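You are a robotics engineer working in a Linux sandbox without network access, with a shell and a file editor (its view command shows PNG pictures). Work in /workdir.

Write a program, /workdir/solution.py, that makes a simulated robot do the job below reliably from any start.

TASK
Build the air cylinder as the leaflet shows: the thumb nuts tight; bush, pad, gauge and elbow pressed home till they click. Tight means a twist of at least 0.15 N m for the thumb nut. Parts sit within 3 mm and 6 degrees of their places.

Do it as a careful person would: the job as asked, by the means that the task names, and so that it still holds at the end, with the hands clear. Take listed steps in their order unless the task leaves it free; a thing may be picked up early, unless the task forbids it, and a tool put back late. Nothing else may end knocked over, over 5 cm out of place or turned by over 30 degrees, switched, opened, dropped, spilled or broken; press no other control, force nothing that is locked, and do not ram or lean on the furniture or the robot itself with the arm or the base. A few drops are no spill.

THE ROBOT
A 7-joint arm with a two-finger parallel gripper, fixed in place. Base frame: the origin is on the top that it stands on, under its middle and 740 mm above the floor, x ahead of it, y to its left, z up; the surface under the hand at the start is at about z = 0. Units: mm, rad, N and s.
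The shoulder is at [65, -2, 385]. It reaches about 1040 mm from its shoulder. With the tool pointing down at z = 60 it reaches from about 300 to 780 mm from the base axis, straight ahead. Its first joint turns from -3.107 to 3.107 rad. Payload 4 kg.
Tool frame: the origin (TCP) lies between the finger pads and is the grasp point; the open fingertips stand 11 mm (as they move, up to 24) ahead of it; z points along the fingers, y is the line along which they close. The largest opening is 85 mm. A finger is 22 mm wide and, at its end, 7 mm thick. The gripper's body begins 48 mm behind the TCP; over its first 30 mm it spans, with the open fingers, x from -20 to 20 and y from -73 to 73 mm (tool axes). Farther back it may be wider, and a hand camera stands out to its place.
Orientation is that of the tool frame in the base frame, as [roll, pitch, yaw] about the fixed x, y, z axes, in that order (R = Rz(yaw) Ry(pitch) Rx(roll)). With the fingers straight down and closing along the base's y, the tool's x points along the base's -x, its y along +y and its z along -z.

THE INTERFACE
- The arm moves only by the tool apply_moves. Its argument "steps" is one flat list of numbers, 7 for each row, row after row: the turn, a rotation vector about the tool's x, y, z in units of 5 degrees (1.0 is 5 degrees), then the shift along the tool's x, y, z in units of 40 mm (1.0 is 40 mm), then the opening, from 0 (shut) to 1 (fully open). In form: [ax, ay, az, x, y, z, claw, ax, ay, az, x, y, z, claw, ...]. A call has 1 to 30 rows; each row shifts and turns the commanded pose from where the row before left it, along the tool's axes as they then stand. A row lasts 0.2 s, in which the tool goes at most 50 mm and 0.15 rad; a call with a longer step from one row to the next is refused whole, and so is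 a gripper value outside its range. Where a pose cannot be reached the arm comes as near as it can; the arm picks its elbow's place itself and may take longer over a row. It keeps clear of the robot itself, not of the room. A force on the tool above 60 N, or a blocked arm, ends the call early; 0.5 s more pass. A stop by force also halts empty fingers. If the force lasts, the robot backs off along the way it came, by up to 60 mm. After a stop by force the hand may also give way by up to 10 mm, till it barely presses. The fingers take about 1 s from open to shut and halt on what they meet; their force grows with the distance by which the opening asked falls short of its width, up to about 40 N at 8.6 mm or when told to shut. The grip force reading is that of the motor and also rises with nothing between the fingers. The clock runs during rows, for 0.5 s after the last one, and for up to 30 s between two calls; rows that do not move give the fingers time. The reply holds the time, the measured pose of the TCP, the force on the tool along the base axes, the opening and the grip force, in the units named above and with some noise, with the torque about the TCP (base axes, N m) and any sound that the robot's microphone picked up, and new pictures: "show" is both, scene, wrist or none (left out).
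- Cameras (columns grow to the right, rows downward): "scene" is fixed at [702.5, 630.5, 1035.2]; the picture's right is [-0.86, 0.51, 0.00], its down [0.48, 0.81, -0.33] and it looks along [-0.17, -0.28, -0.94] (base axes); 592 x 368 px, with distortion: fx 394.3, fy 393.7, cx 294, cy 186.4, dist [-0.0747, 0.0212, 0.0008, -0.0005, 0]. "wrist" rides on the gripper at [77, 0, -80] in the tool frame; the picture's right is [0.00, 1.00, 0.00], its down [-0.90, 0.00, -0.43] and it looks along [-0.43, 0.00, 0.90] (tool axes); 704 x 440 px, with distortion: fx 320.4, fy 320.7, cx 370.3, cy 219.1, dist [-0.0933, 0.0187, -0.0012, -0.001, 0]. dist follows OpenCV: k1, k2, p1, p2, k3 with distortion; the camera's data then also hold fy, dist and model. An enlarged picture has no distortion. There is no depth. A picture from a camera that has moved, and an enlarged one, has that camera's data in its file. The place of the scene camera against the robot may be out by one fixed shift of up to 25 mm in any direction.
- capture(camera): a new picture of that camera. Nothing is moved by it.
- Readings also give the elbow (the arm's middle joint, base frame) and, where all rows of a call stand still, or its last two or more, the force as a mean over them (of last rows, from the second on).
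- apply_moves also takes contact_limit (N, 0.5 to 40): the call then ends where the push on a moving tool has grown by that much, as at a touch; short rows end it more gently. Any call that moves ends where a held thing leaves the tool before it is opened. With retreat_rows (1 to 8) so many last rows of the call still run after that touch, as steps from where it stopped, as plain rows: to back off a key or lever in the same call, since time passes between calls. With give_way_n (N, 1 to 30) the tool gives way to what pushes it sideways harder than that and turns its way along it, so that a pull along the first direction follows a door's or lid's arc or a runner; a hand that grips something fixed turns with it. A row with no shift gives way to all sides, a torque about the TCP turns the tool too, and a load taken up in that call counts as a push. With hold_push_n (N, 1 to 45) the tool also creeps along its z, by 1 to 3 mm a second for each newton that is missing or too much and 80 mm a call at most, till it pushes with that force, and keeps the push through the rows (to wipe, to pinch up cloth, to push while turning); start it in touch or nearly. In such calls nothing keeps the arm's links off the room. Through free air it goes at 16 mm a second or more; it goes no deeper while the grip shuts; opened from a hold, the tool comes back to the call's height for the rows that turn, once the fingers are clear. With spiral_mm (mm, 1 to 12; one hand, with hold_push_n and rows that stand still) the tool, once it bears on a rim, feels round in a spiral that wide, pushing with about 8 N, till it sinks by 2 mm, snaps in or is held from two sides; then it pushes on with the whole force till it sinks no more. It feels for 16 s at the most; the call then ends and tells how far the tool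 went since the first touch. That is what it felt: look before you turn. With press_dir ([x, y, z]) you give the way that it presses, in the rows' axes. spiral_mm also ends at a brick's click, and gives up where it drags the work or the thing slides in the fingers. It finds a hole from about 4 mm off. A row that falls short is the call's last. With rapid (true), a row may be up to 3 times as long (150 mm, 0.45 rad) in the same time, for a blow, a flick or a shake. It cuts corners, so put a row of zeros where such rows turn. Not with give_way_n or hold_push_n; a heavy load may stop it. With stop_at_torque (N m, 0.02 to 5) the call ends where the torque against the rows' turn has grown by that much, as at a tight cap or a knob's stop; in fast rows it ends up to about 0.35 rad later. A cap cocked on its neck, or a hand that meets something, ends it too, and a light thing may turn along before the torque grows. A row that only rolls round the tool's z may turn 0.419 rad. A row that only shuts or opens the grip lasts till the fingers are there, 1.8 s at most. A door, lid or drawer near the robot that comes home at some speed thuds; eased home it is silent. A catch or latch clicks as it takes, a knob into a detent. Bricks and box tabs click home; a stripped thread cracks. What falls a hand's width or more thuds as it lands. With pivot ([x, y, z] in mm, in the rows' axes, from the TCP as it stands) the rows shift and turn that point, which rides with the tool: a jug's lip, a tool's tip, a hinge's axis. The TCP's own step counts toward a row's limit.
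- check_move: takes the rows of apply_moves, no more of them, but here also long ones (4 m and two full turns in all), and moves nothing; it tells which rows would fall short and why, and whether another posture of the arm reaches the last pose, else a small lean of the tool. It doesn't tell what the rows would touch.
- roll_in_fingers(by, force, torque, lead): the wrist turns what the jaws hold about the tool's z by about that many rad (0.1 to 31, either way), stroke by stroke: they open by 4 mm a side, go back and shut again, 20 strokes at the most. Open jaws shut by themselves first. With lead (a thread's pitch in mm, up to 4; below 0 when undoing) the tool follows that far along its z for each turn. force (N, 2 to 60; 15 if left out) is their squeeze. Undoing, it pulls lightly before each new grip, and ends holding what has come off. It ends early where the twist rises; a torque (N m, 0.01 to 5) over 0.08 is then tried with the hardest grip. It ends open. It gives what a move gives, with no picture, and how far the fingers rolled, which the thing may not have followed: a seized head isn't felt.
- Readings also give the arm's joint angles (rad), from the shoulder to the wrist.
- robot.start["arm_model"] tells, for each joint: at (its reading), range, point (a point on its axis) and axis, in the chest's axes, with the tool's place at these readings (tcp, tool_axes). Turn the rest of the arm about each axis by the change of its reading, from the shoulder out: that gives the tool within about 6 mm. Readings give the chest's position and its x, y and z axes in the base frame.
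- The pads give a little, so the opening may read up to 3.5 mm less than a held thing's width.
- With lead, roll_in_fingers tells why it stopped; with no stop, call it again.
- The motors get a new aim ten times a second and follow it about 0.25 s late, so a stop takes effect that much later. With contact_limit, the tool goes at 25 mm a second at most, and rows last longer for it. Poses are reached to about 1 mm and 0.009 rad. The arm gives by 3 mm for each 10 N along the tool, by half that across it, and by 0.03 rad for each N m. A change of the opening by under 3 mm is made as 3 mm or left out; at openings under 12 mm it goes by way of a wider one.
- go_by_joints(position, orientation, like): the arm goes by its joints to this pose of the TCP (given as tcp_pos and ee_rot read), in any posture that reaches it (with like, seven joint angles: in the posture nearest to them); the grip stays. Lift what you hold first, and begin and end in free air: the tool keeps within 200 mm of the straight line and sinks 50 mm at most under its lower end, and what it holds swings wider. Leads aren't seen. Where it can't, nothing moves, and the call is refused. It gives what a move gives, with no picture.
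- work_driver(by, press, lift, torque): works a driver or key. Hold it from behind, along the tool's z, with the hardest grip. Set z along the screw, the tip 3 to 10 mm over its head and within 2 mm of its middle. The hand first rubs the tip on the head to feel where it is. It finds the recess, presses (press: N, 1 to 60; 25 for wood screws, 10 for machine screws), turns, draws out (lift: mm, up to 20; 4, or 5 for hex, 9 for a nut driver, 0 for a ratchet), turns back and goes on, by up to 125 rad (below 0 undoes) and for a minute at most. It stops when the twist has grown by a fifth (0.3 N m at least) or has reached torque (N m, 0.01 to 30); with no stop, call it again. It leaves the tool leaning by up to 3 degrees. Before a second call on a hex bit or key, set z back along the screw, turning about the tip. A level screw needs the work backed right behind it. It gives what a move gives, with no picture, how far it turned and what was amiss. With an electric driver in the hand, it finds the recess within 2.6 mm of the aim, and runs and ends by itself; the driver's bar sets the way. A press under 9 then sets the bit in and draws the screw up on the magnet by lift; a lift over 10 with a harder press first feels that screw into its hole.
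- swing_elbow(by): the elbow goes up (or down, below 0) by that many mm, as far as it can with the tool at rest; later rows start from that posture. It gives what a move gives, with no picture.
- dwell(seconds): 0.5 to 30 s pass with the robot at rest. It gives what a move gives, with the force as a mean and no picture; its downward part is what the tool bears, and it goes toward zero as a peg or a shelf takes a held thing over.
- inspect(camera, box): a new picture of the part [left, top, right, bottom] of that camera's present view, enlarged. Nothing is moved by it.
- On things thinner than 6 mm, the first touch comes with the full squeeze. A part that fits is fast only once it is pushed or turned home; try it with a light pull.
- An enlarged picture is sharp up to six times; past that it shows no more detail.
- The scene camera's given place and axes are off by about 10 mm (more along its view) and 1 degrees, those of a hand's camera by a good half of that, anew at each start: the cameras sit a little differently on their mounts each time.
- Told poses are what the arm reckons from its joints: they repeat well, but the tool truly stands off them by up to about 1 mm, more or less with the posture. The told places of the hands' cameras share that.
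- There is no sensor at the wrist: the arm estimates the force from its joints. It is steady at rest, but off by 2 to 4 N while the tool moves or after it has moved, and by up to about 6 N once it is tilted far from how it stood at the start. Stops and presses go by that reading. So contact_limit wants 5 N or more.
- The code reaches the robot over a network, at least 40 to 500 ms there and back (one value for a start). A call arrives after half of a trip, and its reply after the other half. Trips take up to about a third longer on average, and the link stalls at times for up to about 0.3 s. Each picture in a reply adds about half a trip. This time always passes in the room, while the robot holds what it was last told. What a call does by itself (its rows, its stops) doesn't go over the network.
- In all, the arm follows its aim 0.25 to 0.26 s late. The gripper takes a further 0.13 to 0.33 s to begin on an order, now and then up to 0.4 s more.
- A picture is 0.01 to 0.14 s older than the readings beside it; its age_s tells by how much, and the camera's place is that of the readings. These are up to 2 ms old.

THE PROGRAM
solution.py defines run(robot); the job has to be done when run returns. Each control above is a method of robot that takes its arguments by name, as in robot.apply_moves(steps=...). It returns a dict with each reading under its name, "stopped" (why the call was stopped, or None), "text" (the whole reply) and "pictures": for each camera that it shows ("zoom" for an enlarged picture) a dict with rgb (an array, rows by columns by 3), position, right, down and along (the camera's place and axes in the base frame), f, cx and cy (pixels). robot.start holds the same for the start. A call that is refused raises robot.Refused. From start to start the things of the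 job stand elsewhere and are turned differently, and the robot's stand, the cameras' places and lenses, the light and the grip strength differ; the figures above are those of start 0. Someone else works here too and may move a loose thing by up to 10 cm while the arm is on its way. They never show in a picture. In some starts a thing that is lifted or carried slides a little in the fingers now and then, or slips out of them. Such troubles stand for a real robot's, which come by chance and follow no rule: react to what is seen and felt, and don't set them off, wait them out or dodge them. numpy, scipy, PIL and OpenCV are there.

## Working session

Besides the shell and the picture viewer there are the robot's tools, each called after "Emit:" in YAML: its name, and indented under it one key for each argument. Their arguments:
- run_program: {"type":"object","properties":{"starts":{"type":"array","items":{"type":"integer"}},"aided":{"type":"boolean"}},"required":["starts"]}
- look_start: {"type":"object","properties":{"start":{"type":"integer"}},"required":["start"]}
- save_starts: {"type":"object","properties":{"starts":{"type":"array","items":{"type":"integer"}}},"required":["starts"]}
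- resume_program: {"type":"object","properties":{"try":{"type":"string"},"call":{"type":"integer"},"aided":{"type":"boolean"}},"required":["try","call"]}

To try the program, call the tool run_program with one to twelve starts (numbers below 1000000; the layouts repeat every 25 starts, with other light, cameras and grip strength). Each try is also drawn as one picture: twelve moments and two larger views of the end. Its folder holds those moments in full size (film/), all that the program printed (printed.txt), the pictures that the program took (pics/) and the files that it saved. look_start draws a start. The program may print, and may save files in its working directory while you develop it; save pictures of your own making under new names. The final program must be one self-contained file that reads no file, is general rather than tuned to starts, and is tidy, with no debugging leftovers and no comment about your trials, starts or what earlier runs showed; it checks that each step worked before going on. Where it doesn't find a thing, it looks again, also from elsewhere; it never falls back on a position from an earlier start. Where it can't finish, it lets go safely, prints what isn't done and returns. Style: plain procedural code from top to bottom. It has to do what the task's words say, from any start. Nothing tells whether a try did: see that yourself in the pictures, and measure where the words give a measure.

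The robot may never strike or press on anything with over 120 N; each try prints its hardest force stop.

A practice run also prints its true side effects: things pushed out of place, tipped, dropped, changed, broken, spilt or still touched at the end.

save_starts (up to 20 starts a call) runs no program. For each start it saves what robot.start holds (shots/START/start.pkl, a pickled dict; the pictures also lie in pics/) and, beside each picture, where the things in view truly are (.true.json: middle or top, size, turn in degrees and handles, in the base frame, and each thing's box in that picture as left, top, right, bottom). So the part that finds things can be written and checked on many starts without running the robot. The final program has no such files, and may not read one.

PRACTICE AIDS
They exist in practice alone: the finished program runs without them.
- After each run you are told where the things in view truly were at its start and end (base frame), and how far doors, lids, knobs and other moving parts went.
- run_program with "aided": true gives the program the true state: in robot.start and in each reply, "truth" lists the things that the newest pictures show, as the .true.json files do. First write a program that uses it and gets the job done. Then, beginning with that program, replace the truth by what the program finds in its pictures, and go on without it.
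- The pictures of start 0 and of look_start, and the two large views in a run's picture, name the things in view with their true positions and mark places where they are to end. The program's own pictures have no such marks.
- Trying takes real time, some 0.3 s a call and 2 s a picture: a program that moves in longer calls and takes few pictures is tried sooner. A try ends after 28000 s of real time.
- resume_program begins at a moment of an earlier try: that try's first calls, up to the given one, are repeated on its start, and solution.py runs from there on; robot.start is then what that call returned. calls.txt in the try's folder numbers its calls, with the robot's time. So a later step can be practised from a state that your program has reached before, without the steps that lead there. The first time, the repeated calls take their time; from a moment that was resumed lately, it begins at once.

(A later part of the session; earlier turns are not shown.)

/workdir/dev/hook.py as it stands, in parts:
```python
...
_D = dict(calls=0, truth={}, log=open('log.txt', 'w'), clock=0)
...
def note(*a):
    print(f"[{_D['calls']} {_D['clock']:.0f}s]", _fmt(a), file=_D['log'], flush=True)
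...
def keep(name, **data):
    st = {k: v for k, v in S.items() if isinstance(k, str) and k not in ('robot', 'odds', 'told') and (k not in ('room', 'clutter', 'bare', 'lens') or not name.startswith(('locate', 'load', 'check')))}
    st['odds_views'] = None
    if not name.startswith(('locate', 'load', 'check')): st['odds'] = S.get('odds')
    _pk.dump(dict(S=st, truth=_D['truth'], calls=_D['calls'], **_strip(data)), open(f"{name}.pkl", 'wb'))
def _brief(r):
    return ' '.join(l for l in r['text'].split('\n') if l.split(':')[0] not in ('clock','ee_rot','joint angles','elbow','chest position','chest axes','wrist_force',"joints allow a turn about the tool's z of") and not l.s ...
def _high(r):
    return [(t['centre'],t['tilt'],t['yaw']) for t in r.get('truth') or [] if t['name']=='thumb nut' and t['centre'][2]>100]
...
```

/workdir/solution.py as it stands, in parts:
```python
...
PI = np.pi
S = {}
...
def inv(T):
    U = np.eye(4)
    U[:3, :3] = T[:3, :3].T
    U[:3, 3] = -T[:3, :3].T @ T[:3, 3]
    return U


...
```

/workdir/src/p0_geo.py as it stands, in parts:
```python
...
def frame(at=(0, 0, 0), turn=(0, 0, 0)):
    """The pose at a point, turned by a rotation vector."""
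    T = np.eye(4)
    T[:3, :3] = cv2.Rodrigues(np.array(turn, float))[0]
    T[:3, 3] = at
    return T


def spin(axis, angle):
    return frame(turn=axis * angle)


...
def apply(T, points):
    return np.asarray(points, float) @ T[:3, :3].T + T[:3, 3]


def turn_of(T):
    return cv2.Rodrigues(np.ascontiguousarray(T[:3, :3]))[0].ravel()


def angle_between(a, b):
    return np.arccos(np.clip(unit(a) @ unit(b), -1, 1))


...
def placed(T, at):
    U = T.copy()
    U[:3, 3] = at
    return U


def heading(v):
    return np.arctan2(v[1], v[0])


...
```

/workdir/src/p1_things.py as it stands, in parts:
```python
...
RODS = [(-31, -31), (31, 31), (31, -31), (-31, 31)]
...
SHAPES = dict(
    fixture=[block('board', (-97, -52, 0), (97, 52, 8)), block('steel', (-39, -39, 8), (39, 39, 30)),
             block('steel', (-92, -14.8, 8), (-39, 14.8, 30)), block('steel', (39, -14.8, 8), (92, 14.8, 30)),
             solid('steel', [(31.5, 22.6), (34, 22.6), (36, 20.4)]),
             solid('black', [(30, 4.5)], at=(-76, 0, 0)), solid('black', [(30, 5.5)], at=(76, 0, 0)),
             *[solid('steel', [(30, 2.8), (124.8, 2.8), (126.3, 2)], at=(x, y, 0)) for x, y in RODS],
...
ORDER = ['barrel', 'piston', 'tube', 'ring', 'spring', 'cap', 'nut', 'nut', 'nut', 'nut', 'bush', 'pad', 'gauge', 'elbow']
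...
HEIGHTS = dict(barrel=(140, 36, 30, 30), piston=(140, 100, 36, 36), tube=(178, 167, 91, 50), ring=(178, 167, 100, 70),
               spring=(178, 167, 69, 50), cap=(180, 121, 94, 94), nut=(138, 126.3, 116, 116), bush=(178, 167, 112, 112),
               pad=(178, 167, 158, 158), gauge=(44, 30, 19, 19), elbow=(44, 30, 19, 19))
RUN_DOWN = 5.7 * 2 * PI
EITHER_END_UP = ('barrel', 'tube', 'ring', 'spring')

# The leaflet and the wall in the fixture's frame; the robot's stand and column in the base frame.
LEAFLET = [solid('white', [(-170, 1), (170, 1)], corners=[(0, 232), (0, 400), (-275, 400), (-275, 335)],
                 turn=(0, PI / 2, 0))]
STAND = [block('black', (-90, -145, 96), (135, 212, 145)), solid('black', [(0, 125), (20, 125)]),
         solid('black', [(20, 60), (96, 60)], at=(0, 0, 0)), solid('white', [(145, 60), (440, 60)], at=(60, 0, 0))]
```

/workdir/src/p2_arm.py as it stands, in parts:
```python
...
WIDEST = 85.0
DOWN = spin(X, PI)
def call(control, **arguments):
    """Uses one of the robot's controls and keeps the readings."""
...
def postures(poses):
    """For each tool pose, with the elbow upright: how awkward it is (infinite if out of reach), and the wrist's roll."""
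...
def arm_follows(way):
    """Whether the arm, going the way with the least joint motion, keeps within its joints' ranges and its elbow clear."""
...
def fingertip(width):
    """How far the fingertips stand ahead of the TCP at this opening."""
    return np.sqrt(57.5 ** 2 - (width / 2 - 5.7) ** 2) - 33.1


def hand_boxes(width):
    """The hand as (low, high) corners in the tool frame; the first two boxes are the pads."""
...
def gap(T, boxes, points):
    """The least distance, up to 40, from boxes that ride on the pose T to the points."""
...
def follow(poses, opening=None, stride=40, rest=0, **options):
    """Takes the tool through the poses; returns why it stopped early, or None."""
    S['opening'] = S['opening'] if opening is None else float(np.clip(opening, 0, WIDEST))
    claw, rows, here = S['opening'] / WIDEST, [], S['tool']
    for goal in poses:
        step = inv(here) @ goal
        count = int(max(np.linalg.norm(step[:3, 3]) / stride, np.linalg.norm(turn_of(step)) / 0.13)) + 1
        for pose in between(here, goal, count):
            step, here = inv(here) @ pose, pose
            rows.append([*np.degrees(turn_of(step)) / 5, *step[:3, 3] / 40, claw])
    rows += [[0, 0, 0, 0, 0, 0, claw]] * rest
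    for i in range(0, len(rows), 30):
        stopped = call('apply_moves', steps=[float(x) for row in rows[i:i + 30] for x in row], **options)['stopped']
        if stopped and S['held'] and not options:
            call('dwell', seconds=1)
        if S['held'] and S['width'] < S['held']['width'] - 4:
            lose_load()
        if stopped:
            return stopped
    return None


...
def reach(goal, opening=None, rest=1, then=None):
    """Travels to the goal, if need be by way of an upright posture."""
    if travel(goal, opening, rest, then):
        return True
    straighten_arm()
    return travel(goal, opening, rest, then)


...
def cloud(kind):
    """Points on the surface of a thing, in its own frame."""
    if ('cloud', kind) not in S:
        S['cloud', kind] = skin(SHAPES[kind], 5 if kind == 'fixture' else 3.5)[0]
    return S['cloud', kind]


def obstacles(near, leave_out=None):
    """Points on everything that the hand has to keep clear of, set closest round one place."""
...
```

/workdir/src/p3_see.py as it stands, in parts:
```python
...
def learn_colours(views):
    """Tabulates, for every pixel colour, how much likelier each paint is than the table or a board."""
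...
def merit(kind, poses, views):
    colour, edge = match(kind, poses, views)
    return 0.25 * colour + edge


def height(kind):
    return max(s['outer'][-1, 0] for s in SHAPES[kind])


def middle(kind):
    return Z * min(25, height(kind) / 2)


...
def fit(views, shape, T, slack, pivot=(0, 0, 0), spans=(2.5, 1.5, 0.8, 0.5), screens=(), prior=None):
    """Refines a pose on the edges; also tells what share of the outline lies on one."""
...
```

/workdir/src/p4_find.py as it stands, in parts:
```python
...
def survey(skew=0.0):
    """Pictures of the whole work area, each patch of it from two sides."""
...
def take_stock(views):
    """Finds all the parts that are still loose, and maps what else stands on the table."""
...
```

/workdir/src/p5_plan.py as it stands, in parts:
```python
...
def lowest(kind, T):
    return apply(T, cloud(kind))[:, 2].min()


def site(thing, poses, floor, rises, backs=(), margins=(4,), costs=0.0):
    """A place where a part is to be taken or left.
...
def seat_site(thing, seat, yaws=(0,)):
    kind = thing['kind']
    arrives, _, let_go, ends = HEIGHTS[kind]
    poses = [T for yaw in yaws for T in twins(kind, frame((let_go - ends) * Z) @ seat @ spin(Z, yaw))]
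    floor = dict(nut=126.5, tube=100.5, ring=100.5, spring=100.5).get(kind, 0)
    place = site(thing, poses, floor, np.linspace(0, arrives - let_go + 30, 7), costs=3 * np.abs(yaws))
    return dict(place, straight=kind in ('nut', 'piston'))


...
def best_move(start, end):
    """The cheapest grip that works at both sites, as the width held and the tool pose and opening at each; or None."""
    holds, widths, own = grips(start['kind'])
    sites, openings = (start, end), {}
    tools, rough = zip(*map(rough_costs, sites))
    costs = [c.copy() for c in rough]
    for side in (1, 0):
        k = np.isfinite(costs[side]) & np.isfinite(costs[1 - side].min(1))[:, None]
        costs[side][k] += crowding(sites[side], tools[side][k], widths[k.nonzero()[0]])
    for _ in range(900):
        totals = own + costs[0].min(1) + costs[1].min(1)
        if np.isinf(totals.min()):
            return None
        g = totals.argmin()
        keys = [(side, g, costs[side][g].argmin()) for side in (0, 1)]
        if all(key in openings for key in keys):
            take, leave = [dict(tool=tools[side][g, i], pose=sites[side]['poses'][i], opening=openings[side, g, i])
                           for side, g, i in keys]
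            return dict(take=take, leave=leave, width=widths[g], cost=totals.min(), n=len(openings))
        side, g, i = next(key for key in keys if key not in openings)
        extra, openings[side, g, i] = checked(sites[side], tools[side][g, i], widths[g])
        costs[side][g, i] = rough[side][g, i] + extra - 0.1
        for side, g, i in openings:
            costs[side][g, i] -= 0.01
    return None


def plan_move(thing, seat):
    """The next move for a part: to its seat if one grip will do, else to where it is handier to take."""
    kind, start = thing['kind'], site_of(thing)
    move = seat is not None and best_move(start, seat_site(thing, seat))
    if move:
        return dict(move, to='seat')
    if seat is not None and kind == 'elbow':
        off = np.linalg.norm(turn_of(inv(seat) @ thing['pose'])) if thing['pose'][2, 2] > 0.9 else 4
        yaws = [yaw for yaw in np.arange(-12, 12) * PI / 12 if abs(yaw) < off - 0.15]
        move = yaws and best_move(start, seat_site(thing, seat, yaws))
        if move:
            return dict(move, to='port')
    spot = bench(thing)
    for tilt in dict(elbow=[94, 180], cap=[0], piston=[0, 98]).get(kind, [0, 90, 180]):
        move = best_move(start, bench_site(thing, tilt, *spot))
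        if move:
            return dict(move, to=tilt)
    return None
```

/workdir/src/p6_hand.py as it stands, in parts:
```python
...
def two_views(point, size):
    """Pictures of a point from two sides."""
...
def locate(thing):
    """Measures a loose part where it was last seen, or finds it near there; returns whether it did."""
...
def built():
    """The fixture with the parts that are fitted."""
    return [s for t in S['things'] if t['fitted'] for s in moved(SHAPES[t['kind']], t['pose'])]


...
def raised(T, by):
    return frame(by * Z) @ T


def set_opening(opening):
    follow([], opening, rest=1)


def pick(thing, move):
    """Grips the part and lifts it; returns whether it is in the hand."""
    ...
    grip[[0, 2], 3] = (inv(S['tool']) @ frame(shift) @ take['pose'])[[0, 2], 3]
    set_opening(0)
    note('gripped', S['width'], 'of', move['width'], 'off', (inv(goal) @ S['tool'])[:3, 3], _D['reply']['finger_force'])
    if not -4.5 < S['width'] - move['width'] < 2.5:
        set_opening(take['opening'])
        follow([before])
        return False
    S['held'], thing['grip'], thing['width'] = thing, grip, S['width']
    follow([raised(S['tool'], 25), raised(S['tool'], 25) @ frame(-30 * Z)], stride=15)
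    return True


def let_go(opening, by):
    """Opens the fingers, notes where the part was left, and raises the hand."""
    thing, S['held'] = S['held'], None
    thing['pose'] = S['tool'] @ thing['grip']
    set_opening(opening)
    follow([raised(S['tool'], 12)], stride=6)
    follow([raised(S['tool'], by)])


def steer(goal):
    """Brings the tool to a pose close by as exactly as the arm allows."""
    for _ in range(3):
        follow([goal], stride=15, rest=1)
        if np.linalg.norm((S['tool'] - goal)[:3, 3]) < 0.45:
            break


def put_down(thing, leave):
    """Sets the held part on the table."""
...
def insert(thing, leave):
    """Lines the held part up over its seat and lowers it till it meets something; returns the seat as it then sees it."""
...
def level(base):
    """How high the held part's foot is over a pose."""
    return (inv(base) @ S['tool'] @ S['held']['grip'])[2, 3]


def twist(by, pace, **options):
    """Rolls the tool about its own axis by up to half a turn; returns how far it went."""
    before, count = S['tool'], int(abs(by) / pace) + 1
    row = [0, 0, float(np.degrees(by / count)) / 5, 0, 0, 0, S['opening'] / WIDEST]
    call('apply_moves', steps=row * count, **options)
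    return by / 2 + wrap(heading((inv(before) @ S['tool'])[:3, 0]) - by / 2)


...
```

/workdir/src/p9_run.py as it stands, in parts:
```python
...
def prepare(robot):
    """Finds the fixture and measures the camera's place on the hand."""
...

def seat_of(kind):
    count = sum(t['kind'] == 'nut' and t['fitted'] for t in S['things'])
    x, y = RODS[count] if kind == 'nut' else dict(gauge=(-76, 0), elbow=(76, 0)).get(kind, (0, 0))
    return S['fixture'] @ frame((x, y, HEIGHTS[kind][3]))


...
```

```bash
cd /workdir
python3 - <<'E'
p='/workdir/src/p6_hand.py'; s=open(p).read()
a=s.index("def twist(")
s=s[:a]+'''def roll_rows(by, pace, opening):
    count = int(abs(by) / pace) + 1
    return [0, 0, float(np.degrees(by / count)) / 5, 0, 0, 0, opening / WIDEST] * count


def free_roll(most):
    """How far, up to a limit, the arm can roll the tool from where it stands."""
    for by in np.linspace(most, 0, 7):
        if arm_follows([S['tool'] @ spin(Z, a) for a in np.linspace(0, by, 12)]):
            return by
    return 0.0


def on_nut(place, yaw):
    """The tool's pose for holding a nut whose foot is at that place, with the knuckles over the piston rod."""
    tips = max(place[2] + 10.5, S['fixture'][2, 3] + 127.5)
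    return frame((*place[:2], tips + fingertip(22)), Z * yaw) @ DOWN


def run_down(place, angle):
    """Spins the nut between the fingers down its rod by an angle, stroke by stroke, in a light grip."""
    ahead = free_roll(1.8)
    stroke = ahead - free_roll(ahead - 3.6)
    if stroke < 0.5:
        raise RuntimeError('the wrist has no room to turn')
    rows, by, turned = roll_rows(ahead, 0.15, S['opening']), ahead, 0.0
    while True:
        note('stroke', by, S['tool'][:3, 3], S['width'], S['force'], S['joints'])
        if call('apply_moves', steps=rows)['stopped'] or S['width'] < 20.3:
            raise RuntimeError('the nut does not run down')
        turned += by
        if turned > angle - 0.05:
            return
        by = min(stroke, angle - turned)
        step = inv(S['tool']) @ on_nut(place - Z * PITCH * (turned + by / 2) / (2 * PI), heading(S['tool'][:3, 0]))
        rows = (roll_rows(0, 1, 31) + [*(np.degrees(turn_of(step)) / 5).tolist(), *(step[:3, 3] / 40).tolist(), 31 / WIDEST]
                + roll_rows(-by, 0.4, 31) + roll_rows(0, 1, 31) + roll_rows(0, 1, 19) + roll_rows(by, 0.4, 19))
        S['opening'] = 19.0


def take_hold(nut):
    """Sets the open fingers round a nut that is on its rod."""
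    place, points = nut['pose'][:3, 3], obstacles(nut['pose'][:3, 3], nut)
    tools = [on_nut(place, yaw) for yaw in np.arange(12) * PI / 6]
    strains, rolls = postures(tools)
    for k in np.argsort(strains + abs(rolls - 0.6)):
        if gap(tools[k], hand_boxes(31), points) > 1 and reach(raised(tools[k], 45), 31, 1, tools[k]):
            steer(raised(tools[k], 15))
            if not follow([tools[k]], stride=5, rest=1, contact_limit=10):
                steer(tools[k])
                return
    raise RuntimeError('a nut cannot be reached')


def tighten(nut):
    """Turns a nut in the hardest grip till it resists again and again with more than the twist asked for."""
    take_hold(nut)
    for by in (2.4, 2.4, 2.4, 2.4, 2.4, 2.4):
        by = free_roll(by) - 1.2 if by > 1.2 else 0
        set_opening(0)
        call('apply_moves', steps=roll_rows(max(by, 0.3), 0.1, 0), stop_at_torque=0.45)
        note('  turned', by, _D['reply']['stopped'], _D['reply']['torque'][2], S['width'], _D['reply']['finger_force'])
        resisted = 0
        for _ in range(4):
            call('dwell', seconds=2)
            resisted += bool(call('apply_moves', steps=roll_rows(0.3, 0.06, 0), stop_at_torque=TIGHT)['stopped'])
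            note('  test', _D['reply']['stopped'] and _D['reply']['stopped'][:40], _D['reply']['torque'][2], [n for n in _high(call('capture', camera='wrist')) if abs(n[0][0] - nut['pose'][0, 3]) + abs(n[0][1] - nut['pose'][1, 3]) < 9])
        set_opening(31)
        if resisted >= 3:
            break
        call('apply_moves', steps=roll_rows(free_roll(-max(by, 0.3) - 1.2), 0.4, 31))
        steer(on_nut(nut['pose'][:3, 3], heading(S['tool'][:3, 0])))
    follow([raised(S['tool'], 45)], stride=15)
    return resisted >= 3


def press_home(thing):
    """Presses a part that sits in its seat straight down with the fingertips, till it snaps in."""
    opening = 15 if thing['kind'] == 'bush' else 0
    top = apply(thing['pose'], Z * height(thing['kind']))
    points, boxes = obstacles(top, thing), hand_boxes(opening)
    tools = [frame(top + fingertip(opening) * Z, Z * yaw) @ DOWN for yaw in np.arange(24) * PI / 12]
    room = np.array([min(gap(raised(T, rise), boxes[2:], points) for rise in (-5, 10, 30)) for T in tools])
    strains, rolls = postures(tools)
    for k in np.argsort(strains + 0.05 * rolls ** 2 + 4 / room.clip(0.1, 12))[:6]:
        if room[k] > 1.5 and reach(raised(tools[k], 45), opening, 1, tools[k]):
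            steer(raised(tools[k], 6))
            follow([raised(tools[k], -6)], stride=3, contact_limit=8)
            note('touch', (S['tool'] - tools[k])[:3, 3], S['force'], 'room', room[k])
            follow([], rest=15, hold_push_n=42)
            note('pressed', (S['tool'] - tools[k])[:3, 3], _brief(_D['reply']))
            follow([raised(S['tool'], 8)], stride=4)
            follow([raised(tools[k], 45)], stride=15)
            if 'snap' in S['told'] or 'click' in S['told']:
                return True
    return False


def seen_off(kind, seat):
    """The part's pose against its seat, as pictures show it; None if they do not show it there."""
    for size in (110 + height(kind) / 2, 190):
        views = two_views(apply(seat, Z * height(kind) / 2), size)
        T, agreement = fit(views, SHAPES[kind], seat, (1, 1, 2, 0.02, 0.02, 0.08), middle(kind), screens=built())
        score = agreement + merit(kind, T[None], views)[0]
        keep(f"check_{kind}{_D['calls']}", views=views, kind=kind, seat=seat)
        note('check', kind, len(views), score, (inv(seat) @ T)[:3, 3], np.degrees(turn_of(inv(seat) @ T)))
        if score > 0.6:
            return inv(seat) @ T
    return None


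'''
s=s.replace("""    follow([raised(S['tool'], 25), raised(S['tool'], 25) @ frame(-30 * Z)], stride=15)
    return True
""","""    if follow([raised(S['tool'], 12)], stride=5, contact_limit=20):
        let_go(take['opening'], 40)
        return False
    follow([raised(S['tool'], 14), raised(S['tool'], 14) @ frame(-30 * Z)], stride=15)
    return True
""")
s=s.replace("""def let_go(opening, by):
    \"\"\"Opens the fingers, notes where the part was left, and raises the hand.\"\"\"
    thing, S['held'] = S['held'], None
    thing['pose'] = S['tool'] @ thing['grip']
    set_opening(opening)
""","""def unload():
    \"\"\"Notes that the held part stays where it now is.\"\"\"
    thing, S['held'] = S['held'], None
    if thing:
        thing['pose'] = S['tool'] @ thing['grip']


def let_go(opening, by):
    \"\"\"Opens the fingers and raises the hand.\"\"\"
    unload()
    set_opening(opening)
""")
open(p,'w').write(s)
p='/workdir/src/p1_things.py'; s=open(p).read()
s=s.replace("RUN_DOWN = 5.7 * 2 * PI\nEITHER_END_UP = ('barrel', 'tube', 'ring', 'spring')\n","""EITHER_END_UP = ('barrel', 'tube', 'ring', 'spring')
PRESSED = ('bush', 'pad', 'gauge', 'elbow')

# The nuts' thread: its pitch, the turns that bring a nut almost onto the cap, and the twist (N m) taken for tight.
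PITCH, FREE_TURNS, TIGHT = 1.0, 5.9, 0.18
""")
open(p,'w').write(s)
p='/workdir/src/p2_arm.py'; s=open(p).read()
s=s.replace("""    thing, S['held'] = S['held'], None
    T = S['tool'] @ thing['grip']
    thing['pose'] = placed(T, T[:3, 3] * (1, 1, 0))
    follow([], thing['width'], rest=1)
""","""    thing, S['held'] = S['held'], None
    T = S['tool'] @ thing['grip']
    thing['pose'] = placed(T, T[:3, 3] * (1, 1, 0))
    call('dwell', seconds=3)
""")
s=s.replace("""        if stopped and S['held'] and not options:
            call('dwell', seconds=1)
        if S['held'] and S['width'] < S['held']['width'] - 4:
""","""        if S['held'] and (S['width'] < S['held']['width'] - 4 or 'left the tool' in (stopped or '')):
""")
open(p,'w').write(s)
E
cat dev/h2.py
```

```text
exec(open('/workdir/dev/env.py').read())
cv2.setNumThreads(1)
GT,_=pickle.load(open('data/gt.pkl','rb'))
for k in map(int,sys.argv[1:]):
    d=load(k); furnish(S['fixture']); S['table']=0; S['held']=None
    S['things']=[dict(kind='fixture',pose=S['fixture'],fitted=True)]+[dict(kind=o[0],pose=o[1],fitted=False) for o in GT[k]]
    for t in S['things'][1:]:
        T=t['pose']; kind=t['kind']
        if kind in EITHER_END_UP and T[2,2]<0: T=T@frame(Z*height(kind),X*PI)
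        if abs(T[2,2])>np.cos(.16) and kind not in('barrel',):
            c=apply(T,middle(kind)); T=swing(T[:3,2],Z*np.sign(T[2,2]))@T; T[:3,3]+=c-apply(T,middle(kind))
        l=lowest(kind,T); T[2,3]+=(9 if l>4.5 else 0)-l; t['pose']=T
    map_clutter(d['views']); out=[]; t0=time.time(); rods=list(RODS)
    for kind in ORDER:
        th=next(t for t in S['things'] if t['kind']==kind and not t['fitted'])
        xy=rods.pop(0) if kind=='nut' else dict(gauge=(-76,0),elbow=(76,0)).get(kind,(0,0))
        seat=S['fixture']@frame((*xy,HEIGHTS[kind][3])); steps=[]
        for i in range(5):
            move=plan_move(th,seat)
            if not move: steps.append('FAIL'+str(apply(inv(S['fixture']),th['pose'][:3,3]).astype(int))+f"r{np.linalg.norm(th['pose'][:2,3]):.0f}"); break
            a,b,c=move['take'],move['leave'],move['cost']; final=move['to']=='seat'; th['left']=move['to']
            la,lb=[int(round(np.degrees(angle_between(x['tool'][:3,2],-Z)))) for x in (a,b)]
            steps.append(f"{la}>{lb}{'P%d'%round(np.degrees(turn_of(inv(seat)@b['pose'])[2])) if move['to']=='port' else ''}:{c:.1f}")
            if final: break
            T=b['pose'].copy(); T[2,3]-=lowest(kind,T)*(move['to']!='port'); th['pose']=T
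        if len(steps)>2 or 'FAIL' in steps[-1] or c>4.2 or kind=='elbow': out.append(kind+' '+' '.join(steps))
        th.update(pose=seat,fitted=True)
    print(k,f'{time.time()-t0:.0f}s',' | '.join(out),flush=True)
```

```bash
cd /workdir && python3 - <<'E'
p='/workdir/src/p6_hand.py'; s=open(p).read()
a=s.index("def run_down("); b=s.index("def press_home(")
s=s[:a]+'''def take_hold(nut):
    """Sets the open fingers round a nut on its rod and rolls them back; returns how far they can roll from there."""
    place, points = nut['pose'][:3, 3], obstacles(nut['pose'][:3, 3], nut)
    tools = [on_nut(place, yaw) for yaw in np.arange(12) * PI / 6]
    strains, rolls = postures(tools)
    for k in np.argsort(strains + abs(rolls))[:5]:
        if gap(tools[k], hand_boxes(31), points) > 1 and reach(raised(tools[k], 45), 31, 1, tools[k]):
            steer(raised(tools[k], 16))
            if follow([tools[k]], stride=5, contact_limit=10):
                continue
            ahead = free_roll(1.8)
            back = free_roll(ahead - 3.6)
            call('apply_moves', steps=roll_rows(back, 0.4, 31))
            if ahead - back > 1.2:
                return ahead - back
    raise RuntimeError('a nut cannot be reached')


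def run_down(nut, angle):
    """Spins a nut down its rod by an angle, stroke by stroke, in a light grip."""
    count = int(angle / take_hold(nut)) + 1
    by = angle / count
    for stroke in range(count):
        nut['pose'] = raised(nut['pose'], -PITCH * by / (2 * PI))
        step = inv(S['tool']) @ on_nut(nut['pose'][:3, 3], heading(S['tool'][:3, 0]))
        rows = [*(np.degrees(turn_of(step)) / 5).tolist(), *(step[:3, 3] / 40).tolist(), 31 / WIDEST]
        rows += roll_rows(-by * (stroke > 0), 0.4, 31) + roll_rows(0, 1, 31) + roll_rows(0, 1, 19) + roll_rows(by, 0.4, 19)
        stopped = call('apply_moves', steps=roll_rows(0, 1, 31) + rows)['stopped']
        note('stroke', by, S['tool'][:3, 3], S['width'], S['force'], S['joints'])
        if stopped or S['width'] < 20.3:
            raise RuntimeError('the nut does not run down')
    let_go(31, 35)


def tighten(nut):
    """Turns a nut in the hardest grip; returns whether it then resists with the twist wanted, time after time."""
    stroke = min(take_hold(nut), 2.8)
    start, resisted = on_nut(nut['pose'][:3, 3], heading(S['tool'][:3, 0])), 0
    for _ in range(6):
        steer(start)
        set_opening(0)
        follow([S['tool'] @ spin(Z, stroke - 1)], stop_at_torque=2.5 * TIGHT)
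        note('  turned', stroke, _D['reply']['stopped'], _D['reply']['torque'][2], S['width'], _D['reply']['finger_force'])
        resisted = 0
        for _ in range(4):
            call('dwell', seconds=1.5)
            resisted += bool(call('apply_moves', steps=roll_rows(0.25, 0.06, 0), stop_at_torque=TIGHT)['stopped'])
            note('  test', _D['reply']['stopped'] and _D['reply']['stopped'][:40], _D['reply']['torque'][2], [n for n in _high(call('capture', camera='wrist')) if abs(n[0][0] - nut['pose'][0, 3]) + abs(n[0][1] - nut['pose'][1, 3]) < 9])
        set_opening(31)
        if resisted >= 3:
            break
    let_go(31, 35)
    return resisted >= 3


'''+s[b:]
open(p,'w').write(s)

p='/workdir/src/p5_plan.py'; s=open(p).read()
s=s.replace("""    place = site(thing, poses, floor, np.linspace(0, arrives - let_go + 30, 7), costs=3 * np.abs(yaws))
    return dict(place, straight=kind in ('nut', 'piston'))
""","""    place = site(thing, poses, floor, np.linspace(0, arrives - let_go + 30, 7), costs=3 * np.abs(yaws))
    return dict(place, straight=kind == 'piston')
""")
s=s.replace("""        if move:
            return dict(move, to=tilt)
    return None
""","""        if move:
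            return dict(move, to='bench')
    poses = [spin(Z, yaw) @ placed(T, (0, 0, 0)) for yaw in np.arange(12) * PI / 6 for T in start['poses'][::6]]
    move = best_move(start, site(thing, [placed(R, spot[0] - lowest(kind, R) * Z) for R in poses], 0, (0, 25, 60)))
    return move and dict(move, to='bench')
""")
s=s.replace(", n=len(openings))",")")
open(p,'w').write(s)

p='/workdir/src/p9_run.py'; s=open(p).read()
a=s.index("def seat_of(")
s=s[:a]+'''def seat_of(kind, number=0):
    x, y = RODS[number] if kind == 'nut' else dict(gauge=(-76, 0), elbow=(76, 0)).get(kind, (0, 0))
    return S['fixture'] @ frame((x, y, HEIGHTS[kind][3]))


def loose(kinds):
    """The loose parts of these kinds, the nearest to the fixture first."""
    return sorted((t for t in S['things'] if t['kind'] in kinds and not t['fitted']),
                  key=lambda t: np.linalg.norm((t['pose'] - S['fixture'])[:2, 3]))


def apart(a, b):
    return cKDTree(apply(a['pose'], cloud(a['kind']))).query(apply(b['pose'], cloud(b['kind'])))[0].min()


def back_off(move):
    """After a mishap: puts a held part back where it was taken, or else draws the open hand clear."""
    if S['held']:
        put_down(S['held'], move['take'])
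    else:
        let_go(S['width'] + 8, 45)


def move_aside(thing):
    """Puts a loose part on a bare place."""
    for _ in range(3):
        move = locate(thing) and plan_move(thing, None)
        if not move:
            return
        try:
            if pick(thing, move):
                return put_down(thing, move['leave'])
        except RuntimeError as trouble:
            print(trouble)
            back_off(move)


def make_room():
    """Moves parts that lean on an earlier one, or that the growing cylinder would put out of reach."""
    for thing in loose(ORDER[1:]):
        kind, known = thing['kind'], S['things']
        earlier = ORDER[:ORDER.index(kind) + 4 * (kind == 'nut')]
        in_the_way = any(apart(thing, t) < 4 and abs(thing['pose'][2, 2]) < 0.99 and kind == 'piston' for t in loose(earlier))
        if not in_the_way and np.linalg.norm((thing['pose'] - S['fixture'])[:2, 3]) < 140:
            S['things'] = [t for t in known if t is thing or t['kind'] not in earlier]
            S['things'] += [dict(kind=k, pose=seat_of(k, earlier[:i].count(k)), fitted=True) for i, k in enumerate(earlier)]
            move = plan_move(thing, None)
            S['things'], in_the_way = known, not move or move['cost'] > 5
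        note('room', kind, in_the_way)
        if in_the_way:
            move_aside(thing)


def next_move(kind, seat):
    """Finds a loose part of this kind, if need be by looking round afresh, and plans its next move."""
    for skew in (None, 0.9, -0.9):
        if skew is not None:
            take_stock(survey(skew))
        for thing in loose([kind]):
            if not locate(thing):
                S['mistaken'].append((kind, thing['pose']))
                continue
            move = plan_move(thing, seat)
            for other in [t for t in loose(ORDER) if not move and t is not thing and apart(thing, t) < 45]:
                move_aside(other)
                move = move or plan_move(thing, seat)
            if move:
                note('plan', move['to'], move['cost'], [round(np.degrees(angle_between(move[k]['tool'][:3, 2], -Z))) for k in ('take', 'leave')])
                return thing, move
    raise LookupError(f'no {kind} was found within reach')


def fasten(thing, seat):
    """Spins or presses a part that was left in its seat; returns whether it is then seen to sit right."""
    kind = thing['kind']
    if kind == 'nut':
        thing['pose'] = placed(seat, [*thing['pose'][:2, 3], seat[2, 3] + 6])
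        run_down(thing, 2 * PI * FREE_TURNS)
    if kind == 'elbow':
        off = seen_off(kind, raised(seat, 3))
        if off is None or abs(turn_of(off)[2]) > 0.06:
            return False
    if kind in PRESSED and not press_home(thing):
        return False
    off = seen_off(kind, seat)
    if kind == 'nut' and off is not None and off[2, 3] > 1.5:
        run_down(thing, 2 * PI * (off[2, 3] - 0.7) / PITCH)
        off = seen_off(kind, seat)
    return off is not None and (abs(off[2, 3]) < 3 or kind in PRESSED)


def fit_part(kind, seat):
    """Brings one part into its seat, by way of the table if it has to be turned over or taken anew."""
    for _ in range(10):
        thing, move = next_move(kind, seat)
        try:
            if not pick(thing, move):
                continue
            if move['to'] == 'bench':
                put_down(thing, move['leave'])
                continue
            S['told'] = ''
            base = insert(thing, move['leave'])
            let_go(move['leave']['opening'], HEIGHTS[kind][0] - level(base) + 20)
            keep(f"in_{kind}{_D['calls']}", move=move)
            if move['to'] == 'seat' and fasten(thing, seat):
                thing.update(pose=placed(seat, [*thing['pose'][:2, 3], seat[2, 3]]) if kind == 'nut' else seat, fitted=True)
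                return
        except RuntimeError as trouble:
            print(trouble)
            note('TROUBLE', trouble)
            back_off(move)
    raise LookupError(f'the {kind} would not go into its place')


def tighten_nuts():
    """Tightens the nuts crosswise, and goes round once more."""
    nuts = [t for t in S['things'] if t['kind'] == 'nut' and t['fitted']]
    for round_ in range(3):
        if all([tighten(nut) for nut in nuts]) and round_:
            return
    print('Not done: a thumb nut could not be shown to be tight.')


def run(robot):
    done = 0
    try:
        prepare(robot)
        views = survey()
        learn_colours(views)
        take_stock(views)
        S['table'] = 0
        keep('survey', views=views)
        make_room()
        for kind in ORDER:
            fit_part(kind, seat_of(kind, ORDER[:done].count(kind)))
            keep(f"done_{kind}{_D['calls']}")
            if kind == 'nut' and ORDER[done + 1] != 'nut':
                tighten_nuts()
            done += 1
        follow([raised(S['tool'], 40)])
        print('The air cylinder is built.')
    except (LookupError, RuntimeError, robot.Refused) as trouble:
        note(_tb.format_exc())
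        print(f"Stopped: {trouble}. Not done: {', '.join(ORDER[done:])}.")
'''
open(p,'w').write(s)
p='/workdir/dev/h2.py'; s=open(p).read()
s=s.replace("steps.append(f\"{la}>{lb}","steps.append(f\"{la}>{lb}{'B%d'%round(np.degrees(angle_between(b['pose'][:3,2],Z))) if move['to']=='bench' else ''}")
open(p,'w').write(s)
E
ls data; (python3 dev/h2.py 0 1 2 3 4 5 6 7 8 9 10 11 > /tmp/a.txt 2>&1 & python3 dev/h2.py 12 13 14 15 16 18 19 20 21 23 24 > /tmp/b.txt 2>&1; wait); cat /tmp/a.txt /tmp/b.txt | cut -c1-260
```

```text
0.pkl
1.pkl
10.pkl
11.pkl
12.pkl
13.pkl
14.pkl
15.pkl
16.pkl
18.pkl
19.pkl
2.pkl
20.pkl
21.pkl
22.pkl
23.pkl
24.pkl
3.pkl
4.pkl
5.pkl
6.pkl
7.pkl
8.pkl
9.pkl
gt.pkl
r0.pkl
r1.pkl
0 33s elbow 21>26B94:2.5 49>45:5.2
1 5s nut 60>30B90:5.1 30>60B0:3.3 0>0:1.8 | elbow 45>41B94:4.9 64>30:4.3
2 6s nut 45>45:4.5 | elbow 19>4B94:3.3 34>60:5.4
3 17s bush 45>45B90:3.1 45>45B0:3.1 0>0:1.8 | elbow 30>30B180:3.4 30>56B94:4.6 34>60P105:9.4 60>34B94:4.2 34>60P105:9.4
4 5s elbow 6>16B94:3.8 64>30:4.3
5 11s nut FAIL[-55  28   9]r557 | nut 2>0B90:1.6 30>60B0:3.3 0>0:2.0 | elbow 15>15B180:3.0 30>56B94:4.6 34>60P105:9.4 60>34B94:4.3 34>60P105:9.4
6 9s nut 15>0B90:2.0 30>60B0:3.3 0>0:1.9 | elbow 15>15B180:1.7 30>56B94:4.6 34>60P105:9.4 45>45P60:8.1 45>45:5.1
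7 6s elbow 22>23B94:4.7 64>30:4.8
8 6s nut 45>45:4.2 | elbow 11>11B94:2.6 34>60P-60:7.3 15>15P-30:3.3 15>15:1.6
9 5s elbow 60>26B94:4.5 64>30P-30:5.9 15>15:1.6
10 6s nut 60>30B90:5.1 30>60B0:3.3 0>0:1.9 | elbow 14>4B94:4.6 49>45:4.3
11 6s elbow 34>60P-45:8.5 30>30:2.0
12 42s elbow 36>60P-60:9.6 15>15P-30:3.3 15>15:1.6
13 5s elbow FAIL[-70 -17  19]r475
14 7s piston 9>8B98:1.0 38>60B0:2.9 0>0:1.2 | nut 0>0B180:2.5 60>30B90:5.2 30>60B0:3.3 0>0:2.0 | elbow 8>4B94:1.8 64>30P-30:5.9 15>15:1.6
15 6s elbow 30>60P-30:9.1 30>30:3.5
16 5s nut 60>30B90:5.1 30>60B0:3.3 0>0:1.9 | elbow 65>30:6.7
18 5s elbow FAIL[277 174  11]r938
19 7s elbow 32>32B95:5.4 65>30P-105:10.3 15>15P-30:4.1 15>15:1.6
20 6s elbow 15>11B94:2.8 49>45P-45:6.7 15>15:4.0
21 7s piston 16>8B98:1.3 38>60B0:2.9 0>0:1.2 | nut FAIL[271 262   0]r958 | elbow 43>26B94:4.0 64>30P-30:6.0 15>15:1.6
23 5s elbow 19>19B94:2.8 64>30:4.3
24 5s spring 43>45:4.9 | elbow 48>26B94:4.0 64>30:4.5
```

```bash
cd /workdir; ls; wc -l src/*.py
```

```text
build.py
data
dev
pics
runs
shots
solution.py
src
start0
  211 src/p0_geo.py
   74 src/p1_things.py
  253 src/p2_arm.py
  268 src/p3_see.py
  279 src/p4_find.py
  176 src/p5_plan.py
  301 src/p6_hand.py
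  165 src/p9_run.py
 1727 total
```

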